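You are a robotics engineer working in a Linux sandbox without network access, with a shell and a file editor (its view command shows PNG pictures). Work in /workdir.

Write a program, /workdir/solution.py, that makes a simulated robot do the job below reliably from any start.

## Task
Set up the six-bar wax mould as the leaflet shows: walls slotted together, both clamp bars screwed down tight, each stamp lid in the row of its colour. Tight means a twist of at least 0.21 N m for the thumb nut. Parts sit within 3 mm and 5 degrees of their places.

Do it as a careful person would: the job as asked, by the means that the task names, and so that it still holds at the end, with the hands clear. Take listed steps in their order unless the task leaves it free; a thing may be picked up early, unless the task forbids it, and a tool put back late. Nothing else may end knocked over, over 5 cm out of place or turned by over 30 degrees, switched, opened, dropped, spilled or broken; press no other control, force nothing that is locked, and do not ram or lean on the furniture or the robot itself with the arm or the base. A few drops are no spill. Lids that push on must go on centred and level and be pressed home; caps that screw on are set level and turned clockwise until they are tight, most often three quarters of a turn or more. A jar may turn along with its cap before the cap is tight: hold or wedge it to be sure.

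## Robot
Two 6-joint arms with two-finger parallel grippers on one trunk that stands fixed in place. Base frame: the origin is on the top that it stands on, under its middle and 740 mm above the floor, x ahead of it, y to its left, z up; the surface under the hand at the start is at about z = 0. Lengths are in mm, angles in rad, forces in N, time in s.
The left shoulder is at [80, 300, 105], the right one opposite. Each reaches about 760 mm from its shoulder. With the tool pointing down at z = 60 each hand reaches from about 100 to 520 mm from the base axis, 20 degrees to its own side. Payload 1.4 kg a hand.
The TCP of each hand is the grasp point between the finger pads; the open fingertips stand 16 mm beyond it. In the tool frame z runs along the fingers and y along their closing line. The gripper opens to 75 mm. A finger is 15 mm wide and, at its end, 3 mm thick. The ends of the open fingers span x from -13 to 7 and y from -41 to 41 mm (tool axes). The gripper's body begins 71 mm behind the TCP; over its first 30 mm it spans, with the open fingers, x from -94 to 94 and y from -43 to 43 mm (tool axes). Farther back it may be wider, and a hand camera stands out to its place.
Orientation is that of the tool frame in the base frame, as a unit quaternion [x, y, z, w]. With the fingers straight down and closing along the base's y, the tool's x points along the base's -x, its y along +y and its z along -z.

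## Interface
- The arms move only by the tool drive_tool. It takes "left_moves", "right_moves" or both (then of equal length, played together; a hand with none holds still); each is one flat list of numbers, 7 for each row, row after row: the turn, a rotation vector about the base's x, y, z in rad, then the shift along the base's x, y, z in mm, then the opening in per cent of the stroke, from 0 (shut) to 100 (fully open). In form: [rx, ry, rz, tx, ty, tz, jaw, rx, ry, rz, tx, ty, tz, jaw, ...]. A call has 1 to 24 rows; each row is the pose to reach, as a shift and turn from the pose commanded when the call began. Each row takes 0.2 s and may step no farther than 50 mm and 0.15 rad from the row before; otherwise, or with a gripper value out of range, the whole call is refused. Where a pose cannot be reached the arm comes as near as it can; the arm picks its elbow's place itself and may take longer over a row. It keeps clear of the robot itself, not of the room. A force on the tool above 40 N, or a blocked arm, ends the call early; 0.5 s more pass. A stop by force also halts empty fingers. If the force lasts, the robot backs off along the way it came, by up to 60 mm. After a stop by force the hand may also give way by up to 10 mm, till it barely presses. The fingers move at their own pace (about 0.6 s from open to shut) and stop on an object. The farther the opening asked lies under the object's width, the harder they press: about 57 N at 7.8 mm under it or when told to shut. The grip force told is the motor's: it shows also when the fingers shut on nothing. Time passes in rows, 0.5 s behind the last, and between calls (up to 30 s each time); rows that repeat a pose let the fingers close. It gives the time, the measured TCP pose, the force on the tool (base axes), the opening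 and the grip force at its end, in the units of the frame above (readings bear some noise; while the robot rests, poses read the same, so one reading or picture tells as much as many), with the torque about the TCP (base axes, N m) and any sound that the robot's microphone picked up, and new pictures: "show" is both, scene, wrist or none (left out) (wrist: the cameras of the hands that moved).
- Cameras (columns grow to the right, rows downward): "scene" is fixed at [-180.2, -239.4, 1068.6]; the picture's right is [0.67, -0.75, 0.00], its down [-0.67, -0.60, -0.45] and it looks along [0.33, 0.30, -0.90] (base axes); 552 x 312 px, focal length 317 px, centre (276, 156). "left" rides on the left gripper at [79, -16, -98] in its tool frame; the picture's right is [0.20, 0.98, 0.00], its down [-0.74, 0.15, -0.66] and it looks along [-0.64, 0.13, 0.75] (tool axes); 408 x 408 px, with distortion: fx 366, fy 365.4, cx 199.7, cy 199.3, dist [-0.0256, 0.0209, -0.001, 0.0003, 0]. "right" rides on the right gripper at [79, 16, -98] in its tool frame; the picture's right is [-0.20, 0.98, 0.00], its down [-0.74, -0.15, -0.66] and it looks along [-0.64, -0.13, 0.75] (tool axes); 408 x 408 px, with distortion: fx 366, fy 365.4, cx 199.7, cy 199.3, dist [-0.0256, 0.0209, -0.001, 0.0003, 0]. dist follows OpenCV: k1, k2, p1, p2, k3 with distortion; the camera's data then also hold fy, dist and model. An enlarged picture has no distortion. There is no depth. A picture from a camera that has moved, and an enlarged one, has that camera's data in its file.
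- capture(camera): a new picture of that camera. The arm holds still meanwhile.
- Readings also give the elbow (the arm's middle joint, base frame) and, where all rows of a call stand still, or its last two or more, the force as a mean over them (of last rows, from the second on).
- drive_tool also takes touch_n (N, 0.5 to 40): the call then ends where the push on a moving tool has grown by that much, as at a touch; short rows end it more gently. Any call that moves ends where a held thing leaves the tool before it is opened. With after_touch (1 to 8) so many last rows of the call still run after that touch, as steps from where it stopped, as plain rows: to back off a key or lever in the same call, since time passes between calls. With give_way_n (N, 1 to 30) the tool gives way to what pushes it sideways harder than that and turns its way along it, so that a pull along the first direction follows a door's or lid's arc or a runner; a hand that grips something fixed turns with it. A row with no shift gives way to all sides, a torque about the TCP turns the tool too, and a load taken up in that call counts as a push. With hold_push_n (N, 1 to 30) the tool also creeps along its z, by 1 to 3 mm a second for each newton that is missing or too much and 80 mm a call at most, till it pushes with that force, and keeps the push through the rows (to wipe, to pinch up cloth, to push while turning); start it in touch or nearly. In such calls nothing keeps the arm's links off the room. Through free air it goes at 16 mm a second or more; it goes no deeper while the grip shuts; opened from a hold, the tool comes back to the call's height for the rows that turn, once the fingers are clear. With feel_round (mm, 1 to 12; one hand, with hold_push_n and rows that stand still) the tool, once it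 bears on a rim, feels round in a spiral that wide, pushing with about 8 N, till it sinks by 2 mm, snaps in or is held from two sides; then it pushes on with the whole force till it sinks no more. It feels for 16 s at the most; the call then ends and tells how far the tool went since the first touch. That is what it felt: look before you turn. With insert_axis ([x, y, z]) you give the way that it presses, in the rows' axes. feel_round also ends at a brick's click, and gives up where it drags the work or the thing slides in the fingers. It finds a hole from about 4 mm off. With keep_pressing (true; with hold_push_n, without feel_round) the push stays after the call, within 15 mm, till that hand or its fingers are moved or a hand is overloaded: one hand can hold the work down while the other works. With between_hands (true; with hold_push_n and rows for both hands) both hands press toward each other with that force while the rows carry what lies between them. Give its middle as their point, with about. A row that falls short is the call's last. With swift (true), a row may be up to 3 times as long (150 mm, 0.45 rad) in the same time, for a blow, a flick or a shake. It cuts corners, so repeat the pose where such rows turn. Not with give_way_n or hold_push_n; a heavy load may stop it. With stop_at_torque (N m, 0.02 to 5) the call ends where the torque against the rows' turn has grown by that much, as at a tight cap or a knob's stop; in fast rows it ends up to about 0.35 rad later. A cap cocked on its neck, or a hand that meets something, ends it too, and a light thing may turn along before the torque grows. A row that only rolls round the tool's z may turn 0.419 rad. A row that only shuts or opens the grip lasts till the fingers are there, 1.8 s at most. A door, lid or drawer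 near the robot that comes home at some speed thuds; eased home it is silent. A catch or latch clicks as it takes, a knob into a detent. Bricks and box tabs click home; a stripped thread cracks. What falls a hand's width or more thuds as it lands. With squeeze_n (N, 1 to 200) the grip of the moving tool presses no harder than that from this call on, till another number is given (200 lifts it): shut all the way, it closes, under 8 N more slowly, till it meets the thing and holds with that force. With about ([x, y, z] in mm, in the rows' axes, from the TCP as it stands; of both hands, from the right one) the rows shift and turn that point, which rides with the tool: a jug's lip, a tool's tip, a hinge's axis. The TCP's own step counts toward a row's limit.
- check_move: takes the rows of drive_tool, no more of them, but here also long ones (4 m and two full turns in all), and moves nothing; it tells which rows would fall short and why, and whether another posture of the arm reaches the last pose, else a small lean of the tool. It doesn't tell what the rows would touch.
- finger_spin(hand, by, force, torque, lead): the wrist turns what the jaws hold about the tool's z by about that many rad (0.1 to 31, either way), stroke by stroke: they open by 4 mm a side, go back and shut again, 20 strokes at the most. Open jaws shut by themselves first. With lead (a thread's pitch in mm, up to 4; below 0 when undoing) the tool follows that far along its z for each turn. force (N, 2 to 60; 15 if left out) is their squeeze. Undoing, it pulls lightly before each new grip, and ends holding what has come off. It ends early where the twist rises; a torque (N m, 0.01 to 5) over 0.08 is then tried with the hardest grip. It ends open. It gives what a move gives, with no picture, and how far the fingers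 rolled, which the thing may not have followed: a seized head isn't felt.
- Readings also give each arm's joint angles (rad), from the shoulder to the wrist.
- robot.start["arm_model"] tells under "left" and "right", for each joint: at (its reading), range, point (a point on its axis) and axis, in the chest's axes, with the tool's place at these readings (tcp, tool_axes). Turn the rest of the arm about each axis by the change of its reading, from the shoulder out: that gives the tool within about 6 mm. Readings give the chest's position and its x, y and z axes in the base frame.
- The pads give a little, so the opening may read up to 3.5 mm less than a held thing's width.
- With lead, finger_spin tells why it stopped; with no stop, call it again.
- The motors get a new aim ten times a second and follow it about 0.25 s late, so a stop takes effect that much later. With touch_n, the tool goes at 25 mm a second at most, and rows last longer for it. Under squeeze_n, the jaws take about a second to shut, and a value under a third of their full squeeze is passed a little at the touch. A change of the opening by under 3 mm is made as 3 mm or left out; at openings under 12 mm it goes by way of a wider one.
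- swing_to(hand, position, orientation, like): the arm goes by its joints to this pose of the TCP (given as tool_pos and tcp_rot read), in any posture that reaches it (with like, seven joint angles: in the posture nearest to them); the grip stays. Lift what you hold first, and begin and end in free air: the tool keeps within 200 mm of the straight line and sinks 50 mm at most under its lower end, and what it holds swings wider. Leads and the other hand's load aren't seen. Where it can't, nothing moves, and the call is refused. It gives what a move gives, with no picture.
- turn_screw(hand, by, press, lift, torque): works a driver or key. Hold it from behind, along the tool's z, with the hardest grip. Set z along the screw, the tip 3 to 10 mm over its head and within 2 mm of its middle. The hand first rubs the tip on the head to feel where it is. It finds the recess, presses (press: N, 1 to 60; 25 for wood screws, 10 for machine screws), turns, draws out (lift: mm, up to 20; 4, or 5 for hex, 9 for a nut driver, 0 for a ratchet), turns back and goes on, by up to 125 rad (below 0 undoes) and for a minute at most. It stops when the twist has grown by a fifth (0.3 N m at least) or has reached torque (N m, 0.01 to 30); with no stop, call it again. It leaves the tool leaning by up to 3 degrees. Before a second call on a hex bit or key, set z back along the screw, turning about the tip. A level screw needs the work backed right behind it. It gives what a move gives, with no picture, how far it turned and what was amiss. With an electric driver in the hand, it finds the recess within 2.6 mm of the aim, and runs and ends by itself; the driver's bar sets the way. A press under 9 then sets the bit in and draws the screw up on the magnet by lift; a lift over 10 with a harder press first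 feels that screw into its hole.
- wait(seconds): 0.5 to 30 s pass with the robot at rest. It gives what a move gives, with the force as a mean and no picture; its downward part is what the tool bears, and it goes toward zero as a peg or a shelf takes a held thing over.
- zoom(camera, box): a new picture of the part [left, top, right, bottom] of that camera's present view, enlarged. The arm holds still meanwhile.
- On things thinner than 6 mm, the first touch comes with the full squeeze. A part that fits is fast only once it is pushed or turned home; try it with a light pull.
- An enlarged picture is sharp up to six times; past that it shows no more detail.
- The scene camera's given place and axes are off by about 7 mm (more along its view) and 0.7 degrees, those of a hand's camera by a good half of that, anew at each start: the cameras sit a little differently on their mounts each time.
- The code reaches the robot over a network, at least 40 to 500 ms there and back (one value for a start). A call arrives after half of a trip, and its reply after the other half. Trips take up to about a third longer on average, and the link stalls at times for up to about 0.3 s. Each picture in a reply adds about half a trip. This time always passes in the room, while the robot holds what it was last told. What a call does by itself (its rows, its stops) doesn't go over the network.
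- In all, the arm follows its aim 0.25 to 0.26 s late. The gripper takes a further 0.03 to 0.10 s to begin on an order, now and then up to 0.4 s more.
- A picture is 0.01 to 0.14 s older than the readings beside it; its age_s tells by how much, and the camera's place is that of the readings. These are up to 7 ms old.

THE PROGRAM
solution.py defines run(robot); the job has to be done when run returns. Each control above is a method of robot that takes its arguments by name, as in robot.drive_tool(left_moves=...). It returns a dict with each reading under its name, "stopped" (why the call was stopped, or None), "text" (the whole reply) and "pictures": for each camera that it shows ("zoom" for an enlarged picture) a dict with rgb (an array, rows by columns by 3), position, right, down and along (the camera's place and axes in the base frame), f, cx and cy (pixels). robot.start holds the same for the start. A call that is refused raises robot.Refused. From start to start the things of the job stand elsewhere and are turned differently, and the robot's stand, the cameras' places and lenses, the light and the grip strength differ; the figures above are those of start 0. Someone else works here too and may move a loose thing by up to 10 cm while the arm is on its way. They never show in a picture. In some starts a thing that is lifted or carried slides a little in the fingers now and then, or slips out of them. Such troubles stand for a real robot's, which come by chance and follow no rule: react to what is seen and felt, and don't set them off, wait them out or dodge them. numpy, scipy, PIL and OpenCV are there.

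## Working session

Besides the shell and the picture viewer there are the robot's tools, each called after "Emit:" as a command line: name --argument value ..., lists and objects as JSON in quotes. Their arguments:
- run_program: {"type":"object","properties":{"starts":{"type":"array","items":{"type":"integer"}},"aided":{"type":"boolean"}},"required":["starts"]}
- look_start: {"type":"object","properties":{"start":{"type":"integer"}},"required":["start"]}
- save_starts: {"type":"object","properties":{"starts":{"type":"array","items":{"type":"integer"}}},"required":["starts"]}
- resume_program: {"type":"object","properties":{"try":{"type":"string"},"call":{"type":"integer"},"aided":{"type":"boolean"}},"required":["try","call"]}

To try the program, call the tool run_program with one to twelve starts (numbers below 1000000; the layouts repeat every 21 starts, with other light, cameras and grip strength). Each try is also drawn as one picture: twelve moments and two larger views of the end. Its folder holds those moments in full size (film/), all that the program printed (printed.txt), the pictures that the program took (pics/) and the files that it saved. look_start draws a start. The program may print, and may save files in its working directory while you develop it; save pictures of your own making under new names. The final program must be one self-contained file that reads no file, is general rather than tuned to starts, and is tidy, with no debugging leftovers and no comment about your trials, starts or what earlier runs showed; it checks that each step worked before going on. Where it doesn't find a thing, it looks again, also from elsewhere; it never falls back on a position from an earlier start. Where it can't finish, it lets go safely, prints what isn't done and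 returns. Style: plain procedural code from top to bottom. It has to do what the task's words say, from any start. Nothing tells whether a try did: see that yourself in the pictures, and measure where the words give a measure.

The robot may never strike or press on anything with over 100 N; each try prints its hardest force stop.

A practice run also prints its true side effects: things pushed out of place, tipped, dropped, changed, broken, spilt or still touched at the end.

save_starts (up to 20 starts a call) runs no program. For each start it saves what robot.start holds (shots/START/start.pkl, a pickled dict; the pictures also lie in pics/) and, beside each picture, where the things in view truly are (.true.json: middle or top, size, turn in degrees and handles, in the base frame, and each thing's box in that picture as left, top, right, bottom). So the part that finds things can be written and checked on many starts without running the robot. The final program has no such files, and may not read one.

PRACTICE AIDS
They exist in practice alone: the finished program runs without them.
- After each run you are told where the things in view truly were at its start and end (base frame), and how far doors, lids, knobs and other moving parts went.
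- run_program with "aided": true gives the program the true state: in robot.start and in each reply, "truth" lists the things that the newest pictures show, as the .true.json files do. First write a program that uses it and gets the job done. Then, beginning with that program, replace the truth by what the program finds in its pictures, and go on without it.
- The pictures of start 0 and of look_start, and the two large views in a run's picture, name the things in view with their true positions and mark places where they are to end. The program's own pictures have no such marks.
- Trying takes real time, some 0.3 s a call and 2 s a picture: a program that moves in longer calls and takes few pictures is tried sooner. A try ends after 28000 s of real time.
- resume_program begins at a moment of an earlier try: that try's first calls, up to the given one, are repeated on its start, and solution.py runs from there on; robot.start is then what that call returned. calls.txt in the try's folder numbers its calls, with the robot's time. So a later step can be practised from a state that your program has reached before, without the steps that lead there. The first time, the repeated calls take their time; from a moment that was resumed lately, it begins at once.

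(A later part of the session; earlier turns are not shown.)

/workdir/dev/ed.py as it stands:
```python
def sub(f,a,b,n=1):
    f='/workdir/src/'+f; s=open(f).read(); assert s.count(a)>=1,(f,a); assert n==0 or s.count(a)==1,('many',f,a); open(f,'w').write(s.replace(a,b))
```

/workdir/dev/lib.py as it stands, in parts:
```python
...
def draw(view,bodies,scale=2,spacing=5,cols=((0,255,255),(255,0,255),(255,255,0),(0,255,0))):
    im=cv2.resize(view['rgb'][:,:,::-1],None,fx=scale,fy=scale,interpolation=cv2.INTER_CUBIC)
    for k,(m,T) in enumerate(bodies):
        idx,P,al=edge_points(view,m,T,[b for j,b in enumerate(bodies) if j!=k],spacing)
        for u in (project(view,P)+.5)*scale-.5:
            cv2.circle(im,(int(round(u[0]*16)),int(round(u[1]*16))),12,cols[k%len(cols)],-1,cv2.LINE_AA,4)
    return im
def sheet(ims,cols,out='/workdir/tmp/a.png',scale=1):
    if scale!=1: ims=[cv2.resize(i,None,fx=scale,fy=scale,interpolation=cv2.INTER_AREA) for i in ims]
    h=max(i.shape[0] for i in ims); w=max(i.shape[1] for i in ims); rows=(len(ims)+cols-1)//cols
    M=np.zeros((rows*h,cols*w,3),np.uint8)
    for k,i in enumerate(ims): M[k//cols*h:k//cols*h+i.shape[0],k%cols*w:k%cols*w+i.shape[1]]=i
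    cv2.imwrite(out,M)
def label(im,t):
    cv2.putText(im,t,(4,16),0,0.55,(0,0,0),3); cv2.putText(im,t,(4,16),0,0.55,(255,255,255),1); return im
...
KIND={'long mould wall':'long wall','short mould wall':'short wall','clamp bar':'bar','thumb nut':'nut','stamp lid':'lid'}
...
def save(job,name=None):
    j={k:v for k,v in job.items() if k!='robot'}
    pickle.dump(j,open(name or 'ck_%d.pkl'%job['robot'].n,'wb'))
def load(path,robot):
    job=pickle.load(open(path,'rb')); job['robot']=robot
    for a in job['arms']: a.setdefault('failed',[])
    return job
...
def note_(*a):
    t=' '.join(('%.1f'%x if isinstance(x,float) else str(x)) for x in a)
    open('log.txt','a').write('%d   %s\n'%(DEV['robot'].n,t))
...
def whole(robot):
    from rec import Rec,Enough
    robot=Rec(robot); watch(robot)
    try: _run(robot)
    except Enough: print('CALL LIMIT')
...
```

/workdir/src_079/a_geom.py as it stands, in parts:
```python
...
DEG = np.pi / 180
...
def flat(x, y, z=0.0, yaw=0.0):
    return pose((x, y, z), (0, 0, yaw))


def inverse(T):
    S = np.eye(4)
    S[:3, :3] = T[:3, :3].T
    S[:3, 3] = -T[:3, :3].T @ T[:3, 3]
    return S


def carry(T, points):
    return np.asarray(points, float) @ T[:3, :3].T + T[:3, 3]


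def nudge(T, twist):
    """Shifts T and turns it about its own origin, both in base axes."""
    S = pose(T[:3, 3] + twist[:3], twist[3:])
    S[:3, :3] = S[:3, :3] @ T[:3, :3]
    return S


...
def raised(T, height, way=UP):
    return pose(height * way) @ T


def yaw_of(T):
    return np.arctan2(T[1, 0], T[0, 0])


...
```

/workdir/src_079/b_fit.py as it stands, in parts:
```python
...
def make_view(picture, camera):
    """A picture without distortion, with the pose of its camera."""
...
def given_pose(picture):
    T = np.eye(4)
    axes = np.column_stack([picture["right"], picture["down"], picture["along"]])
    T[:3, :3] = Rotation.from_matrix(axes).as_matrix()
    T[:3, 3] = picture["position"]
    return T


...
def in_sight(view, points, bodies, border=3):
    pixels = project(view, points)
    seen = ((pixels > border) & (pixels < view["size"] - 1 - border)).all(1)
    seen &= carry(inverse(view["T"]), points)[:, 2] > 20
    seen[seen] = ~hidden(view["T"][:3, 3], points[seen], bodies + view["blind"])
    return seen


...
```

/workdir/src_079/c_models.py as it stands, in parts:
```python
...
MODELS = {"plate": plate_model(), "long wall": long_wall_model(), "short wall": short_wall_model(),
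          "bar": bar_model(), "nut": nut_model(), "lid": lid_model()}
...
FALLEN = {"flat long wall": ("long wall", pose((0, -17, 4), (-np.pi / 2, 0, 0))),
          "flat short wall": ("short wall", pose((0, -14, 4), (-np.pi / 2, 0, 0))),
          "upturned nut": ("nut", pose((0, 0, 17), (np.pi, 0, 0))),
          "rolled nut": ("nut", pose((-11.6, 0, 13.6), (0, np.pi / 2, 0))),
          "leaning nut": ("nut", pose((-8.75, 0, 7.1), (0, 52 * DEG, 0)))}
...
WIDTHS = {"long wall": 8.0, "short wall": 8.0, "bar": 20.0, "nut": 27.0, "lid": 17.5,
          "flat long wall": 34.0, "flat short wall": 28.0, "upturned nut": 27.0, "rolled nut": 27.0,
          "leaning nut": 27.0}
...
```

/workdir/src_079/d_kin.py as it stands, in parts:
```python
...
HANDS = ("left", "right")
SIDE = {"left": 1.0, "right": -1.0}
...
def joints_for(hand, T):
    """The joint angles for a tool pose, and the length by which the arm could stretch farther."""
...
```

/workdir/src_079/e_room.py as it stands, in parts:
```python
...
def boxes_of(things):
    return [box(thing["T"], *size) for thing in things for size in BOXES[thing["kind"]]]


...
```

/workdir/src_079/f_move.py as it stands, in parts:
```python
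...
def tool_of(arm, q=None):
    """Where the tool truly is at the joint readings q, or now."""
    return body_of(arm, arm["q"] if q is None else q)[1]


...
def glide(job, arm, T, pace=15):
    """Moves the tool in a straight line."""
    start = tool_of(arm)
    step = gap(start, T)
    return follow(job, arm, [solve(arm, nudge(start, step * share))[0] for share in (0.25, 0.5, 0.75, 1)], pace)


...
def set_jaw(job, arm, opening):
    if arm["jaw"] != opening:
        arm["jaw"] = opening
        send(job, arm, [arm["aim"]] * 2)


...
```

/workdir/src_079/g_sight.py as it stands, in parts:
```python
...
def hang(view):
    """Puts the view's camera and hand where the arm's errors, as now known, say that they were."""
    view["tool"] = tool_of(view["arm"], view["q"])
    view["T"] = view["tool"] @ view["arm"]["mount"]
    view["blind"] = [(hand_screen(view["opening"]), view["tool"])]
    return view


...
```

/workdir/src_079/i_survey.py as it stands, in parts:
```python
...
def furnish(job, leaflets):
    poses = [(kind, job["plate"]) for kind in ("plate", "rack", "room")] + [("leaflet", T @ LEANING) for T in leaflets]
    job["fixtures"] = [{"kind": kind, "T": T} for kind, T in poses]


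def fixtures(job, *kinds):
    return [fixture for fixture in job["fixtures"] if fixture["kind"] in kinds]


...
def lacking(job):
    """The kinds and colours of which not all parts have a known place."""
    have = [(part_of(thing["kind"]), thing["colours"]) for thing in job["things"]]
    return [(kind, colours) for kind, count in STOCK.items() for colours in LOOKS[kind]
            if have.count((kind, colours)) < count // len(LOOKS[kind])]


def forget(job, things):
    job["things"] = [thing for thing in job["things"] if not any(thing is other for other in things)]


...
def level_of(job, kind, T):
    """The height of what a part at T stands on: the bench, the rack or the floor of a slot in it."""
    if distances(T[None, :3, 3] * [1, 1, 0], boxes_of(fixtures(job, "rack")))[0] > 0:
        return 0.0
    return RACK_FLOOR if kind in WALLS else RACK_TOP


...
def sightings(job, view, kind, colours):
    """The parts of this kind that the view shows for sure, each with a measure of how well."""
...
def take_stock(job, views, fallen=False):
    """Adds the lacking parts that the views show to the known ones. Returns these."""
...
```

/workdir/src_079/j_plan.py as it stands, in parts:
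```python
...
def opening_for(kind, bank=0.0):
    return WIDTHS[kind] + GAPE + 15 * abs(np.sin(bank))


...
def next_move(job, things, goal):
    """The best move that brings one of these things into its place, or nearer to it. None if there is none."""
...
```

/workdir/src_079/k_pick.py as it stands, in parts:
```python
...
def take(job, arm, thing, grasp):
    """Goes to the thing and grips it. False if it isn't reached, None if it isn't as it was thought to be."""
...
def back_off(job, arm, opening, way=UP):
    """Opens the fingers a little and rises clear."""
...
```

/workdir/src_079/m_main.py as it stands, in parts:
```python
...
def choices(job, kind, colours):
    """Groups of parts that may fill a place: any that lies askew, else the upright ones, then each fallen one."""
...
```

```bash
cd /workdir && sed -n 20,34p dev/lib.py; cat tmp/lean.py | head -40; cat src/d_kin.py; grep -n "def new_arm" -A22 src/f_move.py
```

```text
def shots(run):
    log=pickle.load(open(f'/workdir/runs/{run}/log.pkl','rb')); last={}; out=[]
    for i,(n,k,o) in enumerate(log):
        last={**last,**{a:b for a,b in o.items() if a!='pictures' and b is not None}}
        for c,p in (o.get('pictures') or {}).items():
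            out.append(dict(i=i,cam=k.get('camera',c),zoom=c=='zoom',pic=p,last=last))
    return out
def toolT(last,h):
    T=np.eye(4);T[:3,:3]=Rotation.from_quat(last[h+'_tcp_rot']).as_matrix();T[:3,3]=last[h+'_tool_pos'];return T
def rough_fingers(op,m=2):
    pcs=[]
    for s in (1,-1):
        h=op/2
        def ring(z,x0,x1,t): return [(x,s*y,z) for x in (x0-m,x1+m) for y in (h-m,h+t+m)]
        pcs+=[solid(ring(16+m,-5,5,3)+ring(-8,-14,7,7)),solid(ring(-8,-14,7,7)+ring(-55,-70,10,28))]
import sys,json; sys.path.insert(0,'/workdir/dev')
from lib import *
from PIL import Image
R='/workdir/runs/074_start641865/pics/'
for n in '1002_left 1005_left 1010_right 1013_right 1016_right 1019_right 1034_right 1037_right 1043_right'.split():
    d=json.load(open(R+n+'.json')); d['rgb']=np.array(Image.open(R+n+'.png').convert('RGB'))
    v=make_view(d,given_pose(d)); v['blind']=[]
    c=[g for g in candidates(v,'leaning nut',LOOKS['nut'][0],[],0,0.3) if np.linalg.norm(g[0][:2,3]-(406,-145))<45]
    if not c: print(n,'no candidate'); continue
    g,s=c[0]; out={}
    for kind in ('nut','upturned nut','rolled nut','leaning nut'):
        f=max((fit_part([v],kind,T,5) for T in turnings(kind,g)),key=lambda f:f['met']); out[kind]=f
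    T=out['leaning nut']['T']; fr=fit([v],MODELS['leaning nut'],T,doubt(T,T,[2,2,8],[4,8,4]))
    ax=(fr['T']@FALLEN['leaning nut'][1])[:3,2]
    print(n,'suit %.2f'%s,{k[:4]:round(f['met'],2) for k,f in out.items()},'yaw %.0f loose %.1f'%(yaw_of(T)/DEG,out['leaning nut']['loose']),'free met %.2f tilt %.0f'%(fr['met'],np.arccos(ax[2])/DEG))


# ---------------------------------------------------------------- the arms' geometry

HANDS = ("left", "right")
SIDE = {"left": 1.0, "right": -1.0}
UPPER_ARM, FOREARM, CRANK, WRIST, OFFSET, HAND = 264.0, 252.24, 0.2402, 74.0, 44.0, 166.3
LOWEST = np.array([-2.5, -1.45, 0.10, -1.46, -1.45, -1.98])
HIGHEST = np.array([2.5, 2.0, 2.95, 1.46, 1.45, 1.98])
TUCKED = np.array([0.0, -0.1, 1.5, 1.3, 0.0, 0.0])
DOWN = np.diag([-1.0, 1.0, -1.0, 1.0])


def foot(hand):
    return np.array([60.0, 300.0 * SIDE[hand], 105.0])


def links(hand, q):
    """Shoulder, elbow and the two wrist points, and the tool's pose, at these joint angles."""
    out, across = np.array([np.cos(q[0]), np.sin(q[0]), 0]), np.array([-np.sin(q[0]), np.cos(q[0]), 0])
    slope, lean = np.pi / 2 + CRANK - q[1] - q[2], np.pi - q[1] - q[2] - q[3]
    shoulder = foot(hand) + 20 * out
    elbow = shoulder + UPPER_ARM * (np.sin(q[1]) * out + np.cos(q[1]) * UP)
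    wrist = elbow + FOREARM * (np.cos(slope) * out + np.sin(slope) * UP)
    down, ahead = np.sin(lean) * out - np.cos(lean) * UP, np.cos(lean) * out + np.sin(lean) * UP
    knuckle = wrist + WRIST * down
    z = np.cos(q[4]) * down + np.sin(q[4]) * across
    aside = np.cos(q[4]) * across - np.sin(q[4]) * down
    x = -np.cos(q[5]) * ahead - np.sin(q[5]) * aside
    T = np.eye(4)
    T[:3] = np.array([x, np.cos(q[5]) * aside - np.sin(q[5]) * ahead, z, knuckle + OFFSET * x + HAND * z]).T
    return np.array([shoulder, elbow, wrist, knuckle]), T


def tool_at(hand, q):
    return links(hand, q)[1]


def joints_for(hand, T):
    """The joint angles for a tool pose, and the length by which the arm could stretch farther."""
    x, z = T[:3, 0], T[:3, 2]
    knuckle = T[:3, 3] - OFFSET * x - HAND * z - foot(hand)
    swing = np.arctan2(knuckle[1], knuckle[0])
    out, across = np.array([np.cos(swing), np.sin(swing), 0]), np.array([-np.sin(swing), np.cos(swing), 0])
    lean, side = np.arctan2(z @ out, -z[2]), np.arcsin(np.clip(z @ across, -1, 1))
    far, high = knuckle @ out - WRIST * np.sin(lean) - 20, knuckle[2] + WRIST * np.cos(lean)
    span = np.hypot(far, high)
    cosine = (UPPER_ARM ** 2 + span ** 2 - FOREARM ** 2) / (2 * UPPER_ARM * span)
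    rise = np.arctan2(high, far) + np.arccos(np.clip(cosine, -1, 1))
    slope = np.arctan2(high - UPPER_ARM * np.sin(rise), far - UPPER_ARM * np.cos(rise))
    down, ahead = np.sin(lean) * out - np.cos(lean) * UP, np.cos(lean) * out + np.sin(lean) * UP
    roll = np.arctan2(-x @ (np.cos(side) * across - np.sin(side) * down), -x @ ahead)
    q = np.array([swing, np.pi / 2 - rise, CRANK + rise - slope, np.pi / 2 - CRANK + slope - lean, side, roll])
    return q, UPPER_ARM + FOREARM - span


def joints_read(hand, angles):
    s = SIDE[hand]
    return np.array([-s * angles[0], angles[1], angles[3], angles[4], s * (angles[5] - np.pi / 2), s * angles[6]])


def attitude(heading, tilt=0.0, bank=0.0):
    """The tool pointing down, with its fingers leaning by tilt toward the heading and by bank across it."""
    return pose(turn=(0, 0, heading)) @ pose(turn=(bank, 0, 0)) @ pose(turn=(0, -tilt, 0)) @ DOWN


def jacobian(hand, q):
    T = tool_at(hand, q)
    return np.column_stack([gap(T, tool_at(hand, q + step)) / 1e-5 for step in np.eye(6) * 1e-5])
8:def new_arm(robot, hand):
9-    q = joints_read(hand, robot.start[hand + "_joint angles"])
10-    mount = inverse(tool_at(hand, q)) @ given_pose(robot.start["pictures"][hand])
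11-    arm = {"hand": hand, "q": q, "aim": q, "jaw": 75.0, "opening": 75.0, "held": None, "grip": None, "mount": mount,
12-           "failed": []}
13-    set_error(arm, np.zeros(18))
14-    return arm
15-
16-
17-def set_error(arm, error):
18-    """How the arm differs from its readings: at its six joints, at its foot and at its tool."""
19-    arm["error"] = error
20-    arm["base"] = pose(foot(arm["hand"])) @ pose(error[6:9], error[9:12]) @ pose(-foot(arm["hand"]))
21-    arm["tip"] = pose(error[12:15], error[15:18])
22-
23-
24-def tool_of(arm, q=None):
25-    """Where the tool truly is at the joint readings q, or now."""
26-    return body_of(arm, arm["q"] if q is None else q)[1]
27-
28-
29-def short_of(arm, T):
30-    return np.linalg.norm(gap(tool_of(arm), T)[:3])
```

```bash
cd /workdir && cat > tmp/old.py <<'E'
"""views from the pictures of an unlogged run, with the arm errors of a logged run on the same start"""
import sys,json,glob,re; sys.path.insert(0,'/workdir/dev')
from lib import *
import lib
from PIL import Image
def old_view(job,run,name):
    R='/workdir/runs/%s/pics/'%run; hand=name.split('_')[1]; arm=job['arms'][HANDS.index(hand)]
    d=json.load(open(R+name+'.json')); d['rgb']=np.array(Image.open(R+name+'.png').convert('RGB'))
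    s=SIDE[hand]
    M=np.eye(4); M[:3,:3]=Rotation.from_matrix(np.column_stack([[0.2*s,0.98,0],[-0.74,0.15*s,-0.66],[-0.64,0.13*s,0.75]])).as_matrix(); M[:3,3]=(79,-16*s,-98)
    d0=json.load(open(R+'000_%s.json'%hand))
    q=joints_for(hand,given_pose(d)@inverse(job.get('m0',{}).get(hand,M)))[0]
    v=make_view(d,None); v.update(arm=arm,q=q,opening=75,name=name)
    return hang(v)
def names(run,lo,hi):
    n=[f.split('/')[-1][:-4] for f in glob.glob('/workdir/runs/%s/pics/*.png'%run) if 'scene' not in f]
    return sorted([x for x in n if lo<=int(x.split('_')[0])<=hi],key=lambda x:int(x.split('_')[0]))
E
cat > tmp/f2.py <<'E'
from old import *
job=load('/workdir/runs/080_start253612/ck_259.pkl',None)
forget(job,[t for t in job['things'] if t['kind']=='long wall' and not t['set']])
T=flat(369,271,11,0); ims=[]
for n in names('079_start253612',316,760):
    v=old_view(job,'079_start253612',n)
    seen=in_sight(v,carry(T,[(x,0,8) for x in np.linspace(-151,151,11)]),[])
    if seen.sum()<4: continue
    out=[]
    lib.note_sighting=lambda kind,found,suit: out.append('(%d %d %d yaw %d met %.2f suit %.2f loose %.1f)'%(*found['T'][:3,3],yaw_of(found['T'])/DEG,found['met'],suit,found['loose']))
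    s=list(sightings(job,v,'flat long wall',('light',)))
    print(n,seen.sum(),len(s),*out)
    ims.append(label(draw(v,[(MODELS['flat long wall'],T)],1),n))
sheet(ims[:16],4,scale=0.8)
E
cd tmp && python3 f2.py
```

```text
423_left 6 1 (367 273 7 yaw 0 met 0.77 suit 0.50 loose 0.5) (368 273 8 yaw 179 met 0.98 suit 0.50 loose 0.2)
585_left 7 0 (336 271 3 yaw 0 met 0.66 suit 0.44 loose 0.5) (368 272 7 yaw 179 met 0.97 suit 0.42 loose 0.4)
615_left 4 0
619_left 7 2 (362 273 6 yaw 0 met 0.69 suit 0.66 loose 0.4) (368 273 9 yaw 179 met 0.97 suit 0.64 loose 0.2)
687_left 6 1 (370 270 4 yaw 0 met 0.74 suit 0.51 loose 0.5) (368 271 7 yaw 179 met 0.98 suit 0.51 loose 0.2)
690_left 5 0 (368 271 8 yaw 0 met 0.75 suit 0.44 loose 0.5) (368 271 9 yaw 179 met 1.00 suit 0.44 loose 0.2)
703_left 5 0 (280 273 6 yaw 0 met 0.68 suit 0.43 loose 0.6) (278 273 7 yaw -179 met 0.93 suit 0.42 loose 0.3)
```

View /workdir/tmp/a.png

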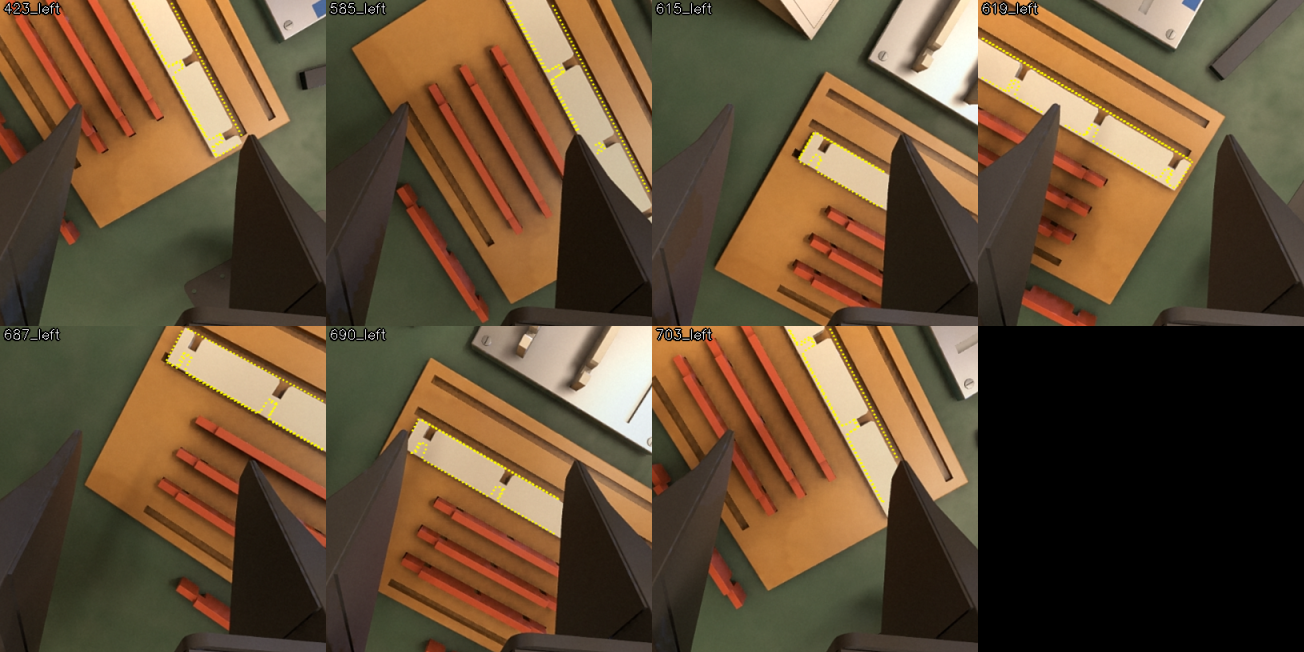

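```bash
cd /workdir && cat > tmp/f3.py <<'E'
from old import *
class Fake: n=0
lib.verdict=lambda *a,**k:'ok'
lib.park=lambda *a,**k:None
lib.set_jaw=lambda *a,**k:None
for n in ['278_left','423_left','619_left','687_left']:
    job=load('/workdir/runs/080_start253612/ck_259.pkl',Fake())
    if n!='278_left': forget(job,[t for t in job['things'] if t['kind']=='long wall' and not t['set']])
    else: forget(job,[t for t in job['things'] if t['kind']=='long wall' and t['set']][1:])
    v=old_view(job,'079_start253612',n)
    new=take_stock(job,[v],True)
    print(n,[(t['kind'],t['T'][:3,3].round(),round(yaw_of(t['T'])/DEG),t['level']) for t in new])
    for g in choices(job,'long wall',('light',)):
        m=next_move(job,g,flat(-63,0,10,90*DEG))
        print('  ',g[0]['kind'],None if m is None else (m['cost'],m['relay'],m['arm']['hand']))
E
cd tmp && python3 f3.py; sed -n 275,282p ../runs/079_start253612/calls.txt;  grep -n "" ../runs/079_start253612/calls.txt | sed -n '300,322p;395,425p' | awk '{printf "%s %s %s | ",$1,$2,$4}'
```

```text
278_left [('flat long wall', array([369., 273.,  11.]), 180, 11.0)]
   long wall (np.float64(1.52063280208473), False, 'left')
   flat long wall None
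423_left [('flat long wall', array([368., 274.,  11.]), 180, 11.0)]
   flat long wall (np.float64(0.6608503677349551), False, 'left')
619_left [('flat long wall', array([368., 273.,  11.]), 180, 11.0)]
   flat long wall (np.float64(0.6609182494586461), False, 'left')
687_left [('flat long wall', array([369., 271.,  11.]), 180, 11.0)]
   flat long wall (np.float64(0.6610648338356131), False, 'left')
275 469.5 s capture
276 475.5 s drive_tool
277 480.1 s drive_tool
278 481.1 s wait
279 481.2 s capture
280 485.9 s drive_tool
281 487.0 s wait
282 487.1 s capture
300:300 508.8 capture | 301:301 511.4 drive_tool | 302:302 512.5 wait | 303:303 512.5 capture | 304:304 514.3 drive_tool | 305:305 515.3 wait | 306:306 515.4 capture | 307:307 517.3 drive_tool | 308:308 518.4 wait | 309:309 518.4 capture | 310:310 524.9 drive_tool | 311:311 528.9 drive_tool | 312:312 529.9 wait | 313:313 530.0 capture | 314:314 531.9 drive_tool | 315:315 533.0 wait | 316:316 533.0 capture | 317:317 539.9 drive_tool | 318:318 541.7 drive_tool | 319:319 542.8 wait | 320:320 542.8 capture | 321:321 545.4 drive_tool | 322:322 546.5 wait | 395:395 651.6 drive_tool | 396:396 652.7 wait | 397:397 652.8 capture | 398:398 655.2 drive_tool | 399:399 656.2 wait | 400:400 656.3 capture | 401:401 658.3 drive_tool | 402:402 659.4 wait | 403:403 659.4 capture | 404:404 662.0 drive_tool | 405:405 663.0 wait | 406:406 663.1 capture | 407:407 666.2 drive_tool | 408:408 667.2 wait | 409:409 667.3 capture | 410:410 669.2 drive_tool | 411:411 670.2 wait | 412:412 670.3 capture | 413:413 673.7 drive_tool | 414:414 674.8 wait | 415:415 674.8 capture | 416:416 677.2 drive_tool | 417:417 678.2 wait | 418:418 678.3 capture | 419:419 681.9 drive_tool | 420:420 683.0 wait | 421:421 683.0 capture | 422:422 685.4 drive_tool | 423:423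 686.5 wait | 424:424 686.5 capture | 425:425 688.9 drive_tool | 
```

```bash
cd /workdir && python3 - <<'E'
import sys; sys.path.insert(0,'tmp')
from old import *
R='079_start253612'
calls=[l.split() for l in open('runs/%s/calls.txt'%R)]
caps=[c for c in calls if c[3]=='capture']
N=[n for n in names(R,1,9999)]
print(len(caps),len(N))
for c,n in zip(caps,N):
    k=int(n.split('_')[0])
    if 255<=k<=325 or 415<=k<=432 or 612<=k<=626 or 684<=k<=706:
        i=int(c[0]); d=json.load(open('runs/%s/pics/%s.json'%(R,n)))
        p=np.array(d['position']); a=np.array(d['along']); 
        print(n,c[0],c[1],'next after %.1f'%(float(calls[i][1])-float(c[1])),calls[i][3],'looks at',(p-a*p[2]/a[2]).round())
E
```

```text
315 315
258_left 222 380.4 next after 3.2 drive_tool looks at [556. -58.   0.]
262_left 226 387.4 next after 0.4 check_move looks at [522. 311.   0.]
266_left 230 390.9 next after 2.0 drive_tool looks at [439. 299.   0.]
270_left 233 394.0 next after 1.4 drive_tool looks at [405. 293.   0.]
278_left 241 409.3 next after 3.9 drive_tool looks at [348. 332.   0.]
283_left 245 419.6 next after 0.5 check_move looks at [508. 272.   0.]
287_left 249 423.2 next after 1.2 drive_tool looks at [454. 256.   0.]
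291_left 253 427.2 next after 1.4 drive_tool looks at [411. 249.   0.]
297_left 259 439.2 next after 2.3 drive_tool looks at [ 425. -139.    0.]
301_left 262 442.6 next after 1.2 drive_tool looks at [ 425. -106.    0.]
315_left 275 469.5 next after 6.0 drive_tool looks at [472. -44.  -0.]
319_right 279 481.2 next after 4.7 drive_tool looks at [268. -70.   0.]
322_right 282 487.1 next after 2.0 drive_tool looks at [ 245. -359.    0.]
325_right 285 490.2 next after 2.3 drive_tool looks at [ 324. -497.    0.]
415_right 371 605.7 next after 4.2 drive_tool looks at [ 239. -254.    0.]
420_left 375 615.9 next after 4.9 drive_tool looks at [200.  88.   0.]
423_left 378 622.0 next after 5.5 drive_tool looks at [244. 347.   0.]
427_right 382 633.9 next after 1.9 drive_tool looks at [247. -25.   0.]
430_right 385 636.9 next after 4.8 drive_tool looks at [ 246. -107.    0.]
612_left 561 883.9 next after 2.0 drive_tool looks at [587. 322.   0.]
615_left 564 887.0 next after 3.5 drive_tool looks at [506. 281.   0.]
619_left 567 891.6 next after 2.1 drive_tool looks at [266. 284.   0.]
622_left 570 894.8 next after 5.0 drive_tool looks at [182. 238.   0.]
625_left 573 901.0 next after 1.8 drive_tool looks at [ 84. 538.   0.]
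684_left 631 974.2 next after 2.9 drive_tool looks at [368. 466.   0.]
687_left 634 978.2 next after 2.2 drive_tool looks at [466. 402.   0.]
690_left 637 981.5 next after 2.9 drive_tool looks at [426. 281.   0.]
693_left 640 985.6 next after 1.8 drive_tool looks at [571. 128.   0.]
697_left 643 988.5 next after 1.9 drive_tool looks at [657. 129.   0.]
700_left 646 991.5 next after 4.3 drive_tool looks at [739. 170.   0.]
703_left 649 997.0 next after 4.4 drive_tool looks at [288. 345.   0.]
706_left 652 1002.5 next after 2.9 drive_tool looks at [ 85. 660.   0.]
```

```bash
cd /workdir && cat > tmp/f4.py <<'E'
from old import *
class Fake: n=0
lib.verdict=lambda *a,**k:'ok'
lib.park=lambda *a,**k:None
lib.set_jaw=lambda *a,**k:None
job=load('/workdir/runs/080_start253612/ck_259.pkl',Fake())
r=np.random.default_rng(0); lv=[]
for yaw in r.normal(0,0.002,2000):
    job['plate']=flat(401,0,0,yaw); furnish(job,[])
    lv.append(level_of(job,'flat long wall',flat(369,271,7)))
print('share wrongly on the bench',np.mean(np.array(lv)==0))
job=load('/workdir/runs/080_start253612/ck_259.pkl',Fake())
w=[t for t in job['things'] if t['kind']=='long wall' and not t['set']][0]
w.update(kind='flat long wall',T=flat(369,273,0,np.pi),level=0.0)
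print('move at level 0:',next_move(job,[w],flat(-63,0,10,90*DEG)))
import collections
c=collections.Counter()
for d in sorted(glob.glob('/workdir/runs/0[4-8]*')):
    ck=sorted(glob.glob(d+'/ck_*.pkl'),key=lambda f:int(re.findall(r'ck_(\d+)',f)[0]))
    if ck:
        try:
            j=load(ck[0],None); c[level_of(j,'long wall',j['plate']@flat(-25,248))]+=1
        except Exception as e: c['err']+=1
print(c)
E
cd tmp && python3 f4.py; grep -n "distances(" ../src/*.py | cut -c1-190
```

```text
share wrongly on the bench 0.0545
move at level 0: None
Counter({4.0: 106, 0.0: 8})
../src/e_room.py:83:def distances(points, boxes):
../src/e_room.py:138:    gaps = distances(np.vstack([points, spine]), boxes)
../src/i_survey.py:70:    free = distances(cells, TRUNK + boxes_of(fixtures(job, "plate"))) > margin
../src/i_survey.py:109:    if distances(T[None, :3, 3] * [1, 1, 0], boxes_of(fixtures(job, "rack")))[0] > 0:
../src/i_survey.py:150:            if distances(core, TRUNK + boxes_of(job["things"] + fixtures(job, "plate", "leaflet"))).min() > room:
../src/j_plan.py:173:        if fresh and (carry(T, points)[:, :2] > corner).all() and distances(carry(T, points), boxes).min() > 22:
../src/j_plan.py:194:    for thing in sorted(things, key=lambda thing: -distances(thing["T"][None, :3, 3], TRUNK)[0]):
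```

```bash
cd /workdir && python3 - <<'E'
import sys
sys.path.insert(0,'dev')
from ed import sub
sub('i_survey.py','''boxes_of(fixtures(job, "rack")))[0] > 0:''','''boxes_of(fixtures(job, "rack")))[0] > 0.5:''')
E
cat tmp/slips.py; cat src/f_move.py | sed -n 30,246p
```

```text
import glob,re,collections
C=collections.Counter(); N=collections.Counter(); ex=[]
for f in sorted(glob.glob('runs/0[45][0-9]_start*/log.txt')):
    if f[5:8] not in ('040','044','046','050','056'): continue
    L=open(f).read().split('\n'); kind=None; g=False
    for i,l in enumerate(L):
        m=re.search(r'MOVE ([a-z ]+) \[(.*?)\]',l)
        if m: kind=m.group(1); g=False; pos=m.group(2); n0=int(l.split()[0]); N[kind]+=1
        if 'gripped' in l: g=True; ng=int(l.split()[0])
        if 'OUTCOME None' in l:
            nxt=next((x for x in L[i:i+200] if ' found ' in x or 'MOVE' in x),'')
            C[kind,'slip' if g else 'gone']+=1
            if g: ex.append((kind,f[5:-8],pos,int(l.split()[0])-ng,re.sub(r'\s+',' ',nxt)[:60]))
print(N); print(C)
for e in sorted(ex):
    if e[0]!='lid' and e[0]!='nut': print(*e)
print([e[3] for e in ex])
    return np.linalg.norm(gap(tool_of(arm), T)[:3])


def solve(arm, T):
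    """The joint readings that put the tool at T, and their margin to the arm's limits in about mm."""
    q, spare = joints_for(arm["hand"], inverse(arm["base"]) @ T @ inverse(arm["tip"]))
    q = q - arm["error"][:6]
    stretch = UPPER_ARM + FOREARM - 2 * np.sqrt(UPPER_ARM * FOREARM) * np.cos((q[2] - CRANK) / 2)
    return q, min(min(spare, stretch) - 8, 300 * np.minimum(q - LOWEST, HIGHEST - q).min())


def play_of(arm, q):
    """How far the command must lead each joint before friction lets it move."""
    reach = np.linalg.norm((links(arm["hand"], q)[0][3] - foot(arm["hand"]))[:2])
    return np.array([4.0, 0.036 * reach, 7.0, 4.5, 5.8, 6.0]) / 1000


def note(job, reply):
    for arm in job["arms"]:
        arm["q"] = joints_read(arm["hand"], reply[arm["hand"] + "_joint angles"])
        arm["opening"] = reply[arm["hand"] + "_opening"]
    return reply


def stride(arm, a, b):
    """The size of the step between two sets of joint angles, in mm; a turn counts at the rate that rows allow."""
    step = gap(tool_at(arm["hand"], a), tool_at(arm["hand"], b))
    return max(np.linalg.norm(step[:3]), 330 * np.linalg.norm(step[3:]))


def rows_for(arm, aims):
    start = tool_at(arm["hand"], arm["aim"])
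    steps = [gap(start, tool_at(arm["hand"], aim)) for aim in aims]
    rows = [(*step[3:], *step[:3], arm["jaw"] / 0.75) for step in steps]
    return {arm["hand"] + "_moves": [float(number) for row in rows for number in row]}


def send(job, arm, aims):
    """Sends joint aims as rows. False if they were stopped or fell short."""
    legs = zip([arm["aim"], *aims], aims)
    aims = [q for a, b in legs for q in np.linspace(a, b, 2 + int(stride(arm, a, b) / 46))[1:]]
    for first in range(0, len(aims), 24):
        rows = aims[first:first + 24]
        reply = note(job, job["robot"].drive_tool(**rows_for(arm, rows), show="none"))
        if reply["stopped"] or any("out of reach" in key for key in reply):
            note_("SHORT", reply["stopped"], [(k, v) for k, v in reply.items() if "out of reach" in k], rows[-1], arm["q"])
            arm["aim"] = arm["q"]
            return False
        arm["aim"] = rows[-1]
    return True


def verdict(job, arm, tool):
    """What the robot says of taking the tool straight to this pose, with the fingers as they are."""
    return job["robot"].check_move(**rows_for(arm, [solve(arm, tool)[0]]))["text"]


def paced(arm, path, pace):
    """Rows along a path of joint angles, at most `pace` mm apart and slower toward its ends."""
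    legs = [np.linspace(a, b, 2 + int(np.abs(b - a).max() / 0.1))[:-1] for a, b in zip(path, path[1:])]
    fine = np.vstack(legs + [path[-1]])
    along = np.cumsum([0] + [stride(arm, a, b) + 1e-6 for a, b in zip(fine, fine[1:])])
    share = np.linspace(0, 1, 2 + int(1.3 * along[-1] / pace))[1:]
    share -= 0.3 * np.sin(2 * np.pi * share) / (2 * np.pi)
    return np.column_stack([np.interp(share * along[-1], along, column) for column in fine.T])


def led(arm, path, lead):
    """Aims for these joint angles, each joint led by its play in the way that it turns."""
    last, aims = arm["q"], []
    for q in path:
        play = play_of(arm, q)
        lead = np.clip(lead + 6 * (q - last), -play, play)
        aims.append(q + lead)
        last = q
    return np.array(aims)


def follow(job, arm, path, pace):
    """Moves through free air along joint angles. False if it didn't get through."""
    aims = led(arm, paced(arm, [arm["q"]] + list(path), pace), arm["aim"] - arm["q"])
    through = send(job, arm, [*aims, aims[-1]])
    if through:
        arm["aim"] = arm["q"] + aims[-1] - path[-1]
    return through


def bear(job, arm, steps, at=(0, 0, 0)):
    """Takes the held part through (pose, force) steps, bending the soft joints so that its point `at` presses so."""
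    path, bends = [], []
    for T, force in steps:
        tool = T @ inverse(arm["grip"])
        path.append(solve(arm, tool)[0])
        wrench = np.concatenate([force, np.cross(carry(T, at) - tool[:3, 3], force)])
        bends.append(wrench @ jacobian(arm["hand"], path[-1]) / STIFFNESS)
    return send(job, arm, led(arm, path, arm["aim"] - arm["q"]) + bends)


def between(steps, counts):
    """Even rows from one (pose, force) step to the next."""
    return [(nudge(A, gap(A, B) * share), np.add(f, np.subtract(g, f) * share))
            for (A, f), (B, g), count in zip(steps, steps[1:], counts) for share in np.arange(1, count + 1) / count]


def relax(job, arm):
    send(job, arm, [arm["q"]] * 2)


def glide(job, arm, T, pace=15):
    """Moves the tool in a straight line."""
    start = tool_of(arm)
    step = gap(start, T)
    return follow(job, arm, [solve(arm, nudge(start, step * share))[0] for share in (0.25, 0.5, 0.75, 1)], pace)


def trim(job, arm, T, allowed):
    """One small step toward T, by those joints that gain more than their stick and slip loses."""
    effect = jacobian(arm["hand"], arm["q"]) / np.asarray(allowed)[:, None]
    miss = gap(tool_of(arm), T) / allowed
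    jolt = (effect ** 2).sum(0) * np.array([2.3, 3.8, 4.0, 3.0, 2.3, 2.7]) ** 2 / 1e6
    options = []
    for used in np.array(list(product((0.0, 1.0), repeat=6))[1:]):
        step = np.linalg.lstsq(effect * used, miss, rcond=None)[0] * used
        options.append((((effect @ step - miss) ** 2).sum() + jolt @ used, step))
    step = min(options, key=lambda option: option[0])[1]
    play = play_of(arm, arm["q"])
    lead = np.where(step != 0, np.sign(step) * play, np.clip(arm["aim"] - arm["q"], -play / 2, play / 2))
    before = arm["q"]
    send(job, arm, [before + step + lead] * 2)
    arm["aim"] = np.where(np.abs(arm["q"] - before) > 0.003, arm["q"] + lead, arm["aim"])


def settle(job, arm, T, allowed, tries=5):
    """Trims till the tool is at T within what is allowed (three shifts, three turns)."""
    for _ in range(tries):
        miss = gap(tool_of(arm), T)
        if (np.abs(miss) < allowed).all():
            return True
        if np.linalg.norm(miss[:3]) > 12 or np.linalg.norm(miss[3:]) > 3 * DEG:
            glide(job, arm, T)
        else:
            trim(job, arm, T, allowed)
    return bool((np.abs(gap(tool_of(arm), T)) < allowed).all())


def within(side, height, tilt, yaw):
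    return np.array([side, side, height, tilt * DEG, tilt * DEG, yaw * DEG])


def set_jaw(job, arm, opening):
    if arm["jaw"] != opening:
        arm["jaw"] = opening
        send(job, arm, [arm["aim"]] * 2)


def holds(arm, kind):
    return abs(arm["opening"] - WIDTHS[kind] + 0.8) < 3.3


def dropped(arm):
    return arm["held"] is not None and not holds(arm, arm["held"]["kind"])


def load_of(arm):
    return None if arm["held"] is None else carry(arm["grip"], part_points(arm["held"]["kind"]))


def detours(start, goal):
    """Ways by the joints: the straight one, those that draw the arm in, then those by other postures."""
    for draws in sorted(product((0, 0.3, 0.6, 1), repeat=2), key=sum):
        yield [q + draw * (TUCKED - q) * [0, 1, 1, 1, 0.5, 0] for q, draw in zip((start, goal), draws)] + [goal]
    random = np.random.default_rng(0)
    for _ in range(60):
        posture = random.uniform((0, -0.5, 1.2, 0.4, -0.6, -1.9), (0, 0.4, 2.2, 1.4, 0.6, 1.9))
        posture[2] -= posture[1]
        yield [q + random.uniform(0.3, 1) * (posture - q) * [0, 1, 1, 1, 1, 1] for q in (start, goal)] + [goal]


def stations(arm, start, path):
    return np.vstack([start, paced(arm, [start] + path, 35)])


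def free_paths(job, arm, start, goal):
    """The ways between two postures that touch nothing: those with ample room, then the best of the others."""
    boxes, load, narrow = obstacles(job, arm), load_of(arm), []
    for path in detours(start, goal):
        rooms = np.array([room_at(arm, q, boxes, arm["opening"], load) for q in stations(arm, start, path)])
        index = np.arange(len(rooms))
        wanted = np.minimum(np.minimum(rooms[0] - 3 + 4 * index, rooms[-1] - 3 + 4 * index[::-1]), 30)
        if (rooms >= wanted).all():
            yield path
        elif (rooms >= min(rooms[0] - 3, rooms[-1] - 3, 6)).all():
            narrow.append(((wanted - rooms).max(), path))
    yield from (path for _, path in sorted(narrow, key=lambda option: option[0]))


def swing(job, arm, goal):
    """Goes to the joint angles `goal`, turning back where a way proves barred. False without a way, or on a drop."""
    start, pace = arm["q"], 40 if arm["held"] is None else 28
    for path in islice(free_paths(job, arm, start, goal), 4):
        follow(job, arm, path, pace)
        if dropped(arm) or np.abs(arm["q"] - goal).max() < 0.1:
            return not dropped(arm)
        passed = stations(arm, start, path)
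        follow(job, arm, passed[np.argmin(np.abs(passed - arm["q"]).sum(1))::-1], pace)
    note_("NOPATH", arm["hand"], arm["q"], goal)
    return False


def park(job, arm):
    if arm["held"] is None and np.abs(arm["q"] - parked(arm)).max() > 0.1:
        swing(job, arm, parked(arm))


def travel(job, arm, goal):
    park(job, other_arm(job, arm))
    return swing(job, arm, goal)
```

```bash
cd /workdir && python3 tmp/slips.py | cut -c1-900; cat dev/rec.py
```

```text
Counter({'lid': 250, 'short wall': 220, 'nut': 213, 'long wall': 191, 'bar': 114, 'upturned nut': 1})
Counter({('nut', 'gone'): 8, ('lid', 'gone'): 7, ('nut', 'slip'): 5, ('long wall', 'slip'): 5, ('bar', 'gone'): 4, ('short wall', 'gone'): 3, ('short wall', 'slip'): 2, ('lid', 'slip'): 2, ('long wall', 'gone'): 1, ('upturned nut', 'gone'): 1})
long wall 046_start88  82. 610. 7 1953 MOVE long wall [381. 265.] -> [63. 0.] cost 2.1 left sp
long wall 050_start111 378. 213. 3 198 found long wall [375.82 212.57 4. ] -0.2
long wall 056_start117 377. 211. 3 211 found long wall [374.21 211.85 4. ] 0.2
long wall 056_start123 380. 583. 3 263 found long wall [379.52 581.87 4. ] -0.5
long wall 056_start128 376. 448. 3 215 found long wall [375.24 449.34 4. ] -0.1
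short wall 050_start108 378. 594. 3 345 found short wall [378.13 595.35 4. ] -0.5
short wall 050_start111 378. 322. 3 354 found short wall [372.15 321.84 4. ] 0.1
[128, 29, 7, 45, 3, 3, 3, 3, 3, 3, 3, 3, 3, 5]
"""Development wrapper: records every call."""
import pickle
class Enough(Exception): pass
class Rec:
    limit=4000; trace=True
    def __init__(s,robot): s.r=robot; s.start=robot.start; s.Refused=robot.Refused; s.n=0; s.truth={}; s.note(robot.start); s.last=robot.start
    def note(s,o):
        s.seen=o.get('truth') or []
        if isinstance(s.seen,dict): s.seen=s.seen.get('things',s.seen)
    def __getattr__(s,name):
        f=getattr(s.r,name)
        def g(**k):
            s.n+=1
            if s.n>s.limit: raise Enough()
            o=f(**k); s.last=o
            if o.get('truth') is not None: s.note(o)
            if o.get('stopped'): print(s.n,'STOPPED',name,o['stopped'][:110]); open('log.txt','a').write('%d STOPPED %s\n'%(s.n,o['stopped']))
            for h in ('left','right'):
                F=o.get(h+'_wrist_force')
                if F is not None and sum(x*x for x in F)>22**2: open('log.txt','a').write('%d   FORCE %s %s %s\n'%(s.n,h,F,o.get(h+'_joint angles')))
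            if s.trace and name=='drive_tool':
                h=[x for x in k if x.endswith('_moves')][0][:-6]
                open('trace.txt','a').write('%d rows %d last %s F %s M %s q %s jaw %s\n'%(s.n,len(k[h+'_moves'])//7,[round(x,3) for x in k[h+'_moves'][-7:]],o[h+'_wrist_force'],o[h+'_moment'],o[h+'_joint angles'],o[h+'_opening']))
            return o
        return g
```

```bash
cd /workdir && cat > dev/stress.py <<'E'
"""whole runs in which parts are let go on purpose during the first lift; goes on past parts that stay lost"""
import sys; sys.path.insert(0,'/workdir/dev')
import lib, rec, pickle
from lib import *
CHANCE={'long wall':0.45,'short wall':0.4,'bar':0.35,'nut':0.5,'lid':0.15}
S={'n':0,'last':None}
def truth_of(job,kind,p,r=130):
    return [(x['centre'],x['yaw'],x['tilt']) for x in job['robot'].seen if lib.KIND.get(x['name'])==kind and np.linalg.norm(np.array(x['centre'][:2])-p[:2])<r and (x['tilt'] or np.linalg.norm(np.array(x['centre'][:2])-p[:2])<25)]
_pick,_search,_fill=lib.pick,lib.search,lib.fill
def pick(job,arm,thing,grasp):
    R=S['R']
    if S['may'] and thing['kind'] in CHANCE and thing['level'] is not None and R.random()<CHANCE[thing['kind']]:
        out=take(job,arm,thing,grasp)
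        if not out: return out
        S['may']=False; h=R.uniform(12,55); p=thing['T'][:3,3].copy()
        glide(job,arm,raised(tool_of(arm),12))
        turn=R.normal(0,1,3)*np.array([4,4,2])*DEG*min(1,(h-12)/25)
        glide(job,arm,nudge(raised(tool_of(arm),h-12),np.r_[0,0,0,turn]))
        set_jaw(job,arm,WIDTHS[thing['kind']]+6)
        note_('DROP',thing['kind'],p.round(),'h %.0f'%h); S['last']=(thing['kind'],p,h); S['fresh']=True
        back_off(job,arm,opening_for(thing['kind']))
        return None
    S['may']=False
    return _pick(job,arm,thing,grasp)
def search(job,near=None,*a,**k):
    _search(job,near,*a,**k)
    if S.get('fresh'):
        S['fresh']=False; kind,p,h=S['last']; note_('LANDED',kind,truth_of(job,kind,p),'lacking',lacking(job))
        print(job['robot'].n,'drop',kind,p[:2].round(),'h %.0f'%h,[(t['kind'],t['level']) for t in job['things'] if t['kind'] in FALLEN or (t['level'] is None and not t['set'])],[k for k,_ in lacking(job)])
def fill(job,kind,colours,goal):
    S['may']=True
    if not _fill(job,kind,colours,goal):
        print(job['robot'].n,'FAILED',kind); note_('FAILED',kind); save(job)
        S['n']+=1
        return False
    return True
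lib.pick,lib.search,lib.fill=pick,search,fill
def run(robot):
    S['R']=np.random.default_rng(int(abs(sum(robot.start['pictures']['scene']['position']))*100))
    rec.Rec.limit=3500
    lib.whole(robot)
E
cat > solution.py <<'E'
import sys; sys.path.insert(0,'/workdir/dev')
import stress
def run(robot): stress.run(robot)
E
head -3 dev/lib.py
```

```text
import sys,glob,pickle
for _f in sorted(glob.glob('/workdir/src/*.py')): exec(compile(open(_f).read(),_f,'exec'))
np.set_printoptions(precision=2,suppress=True,linewidth=170)
```

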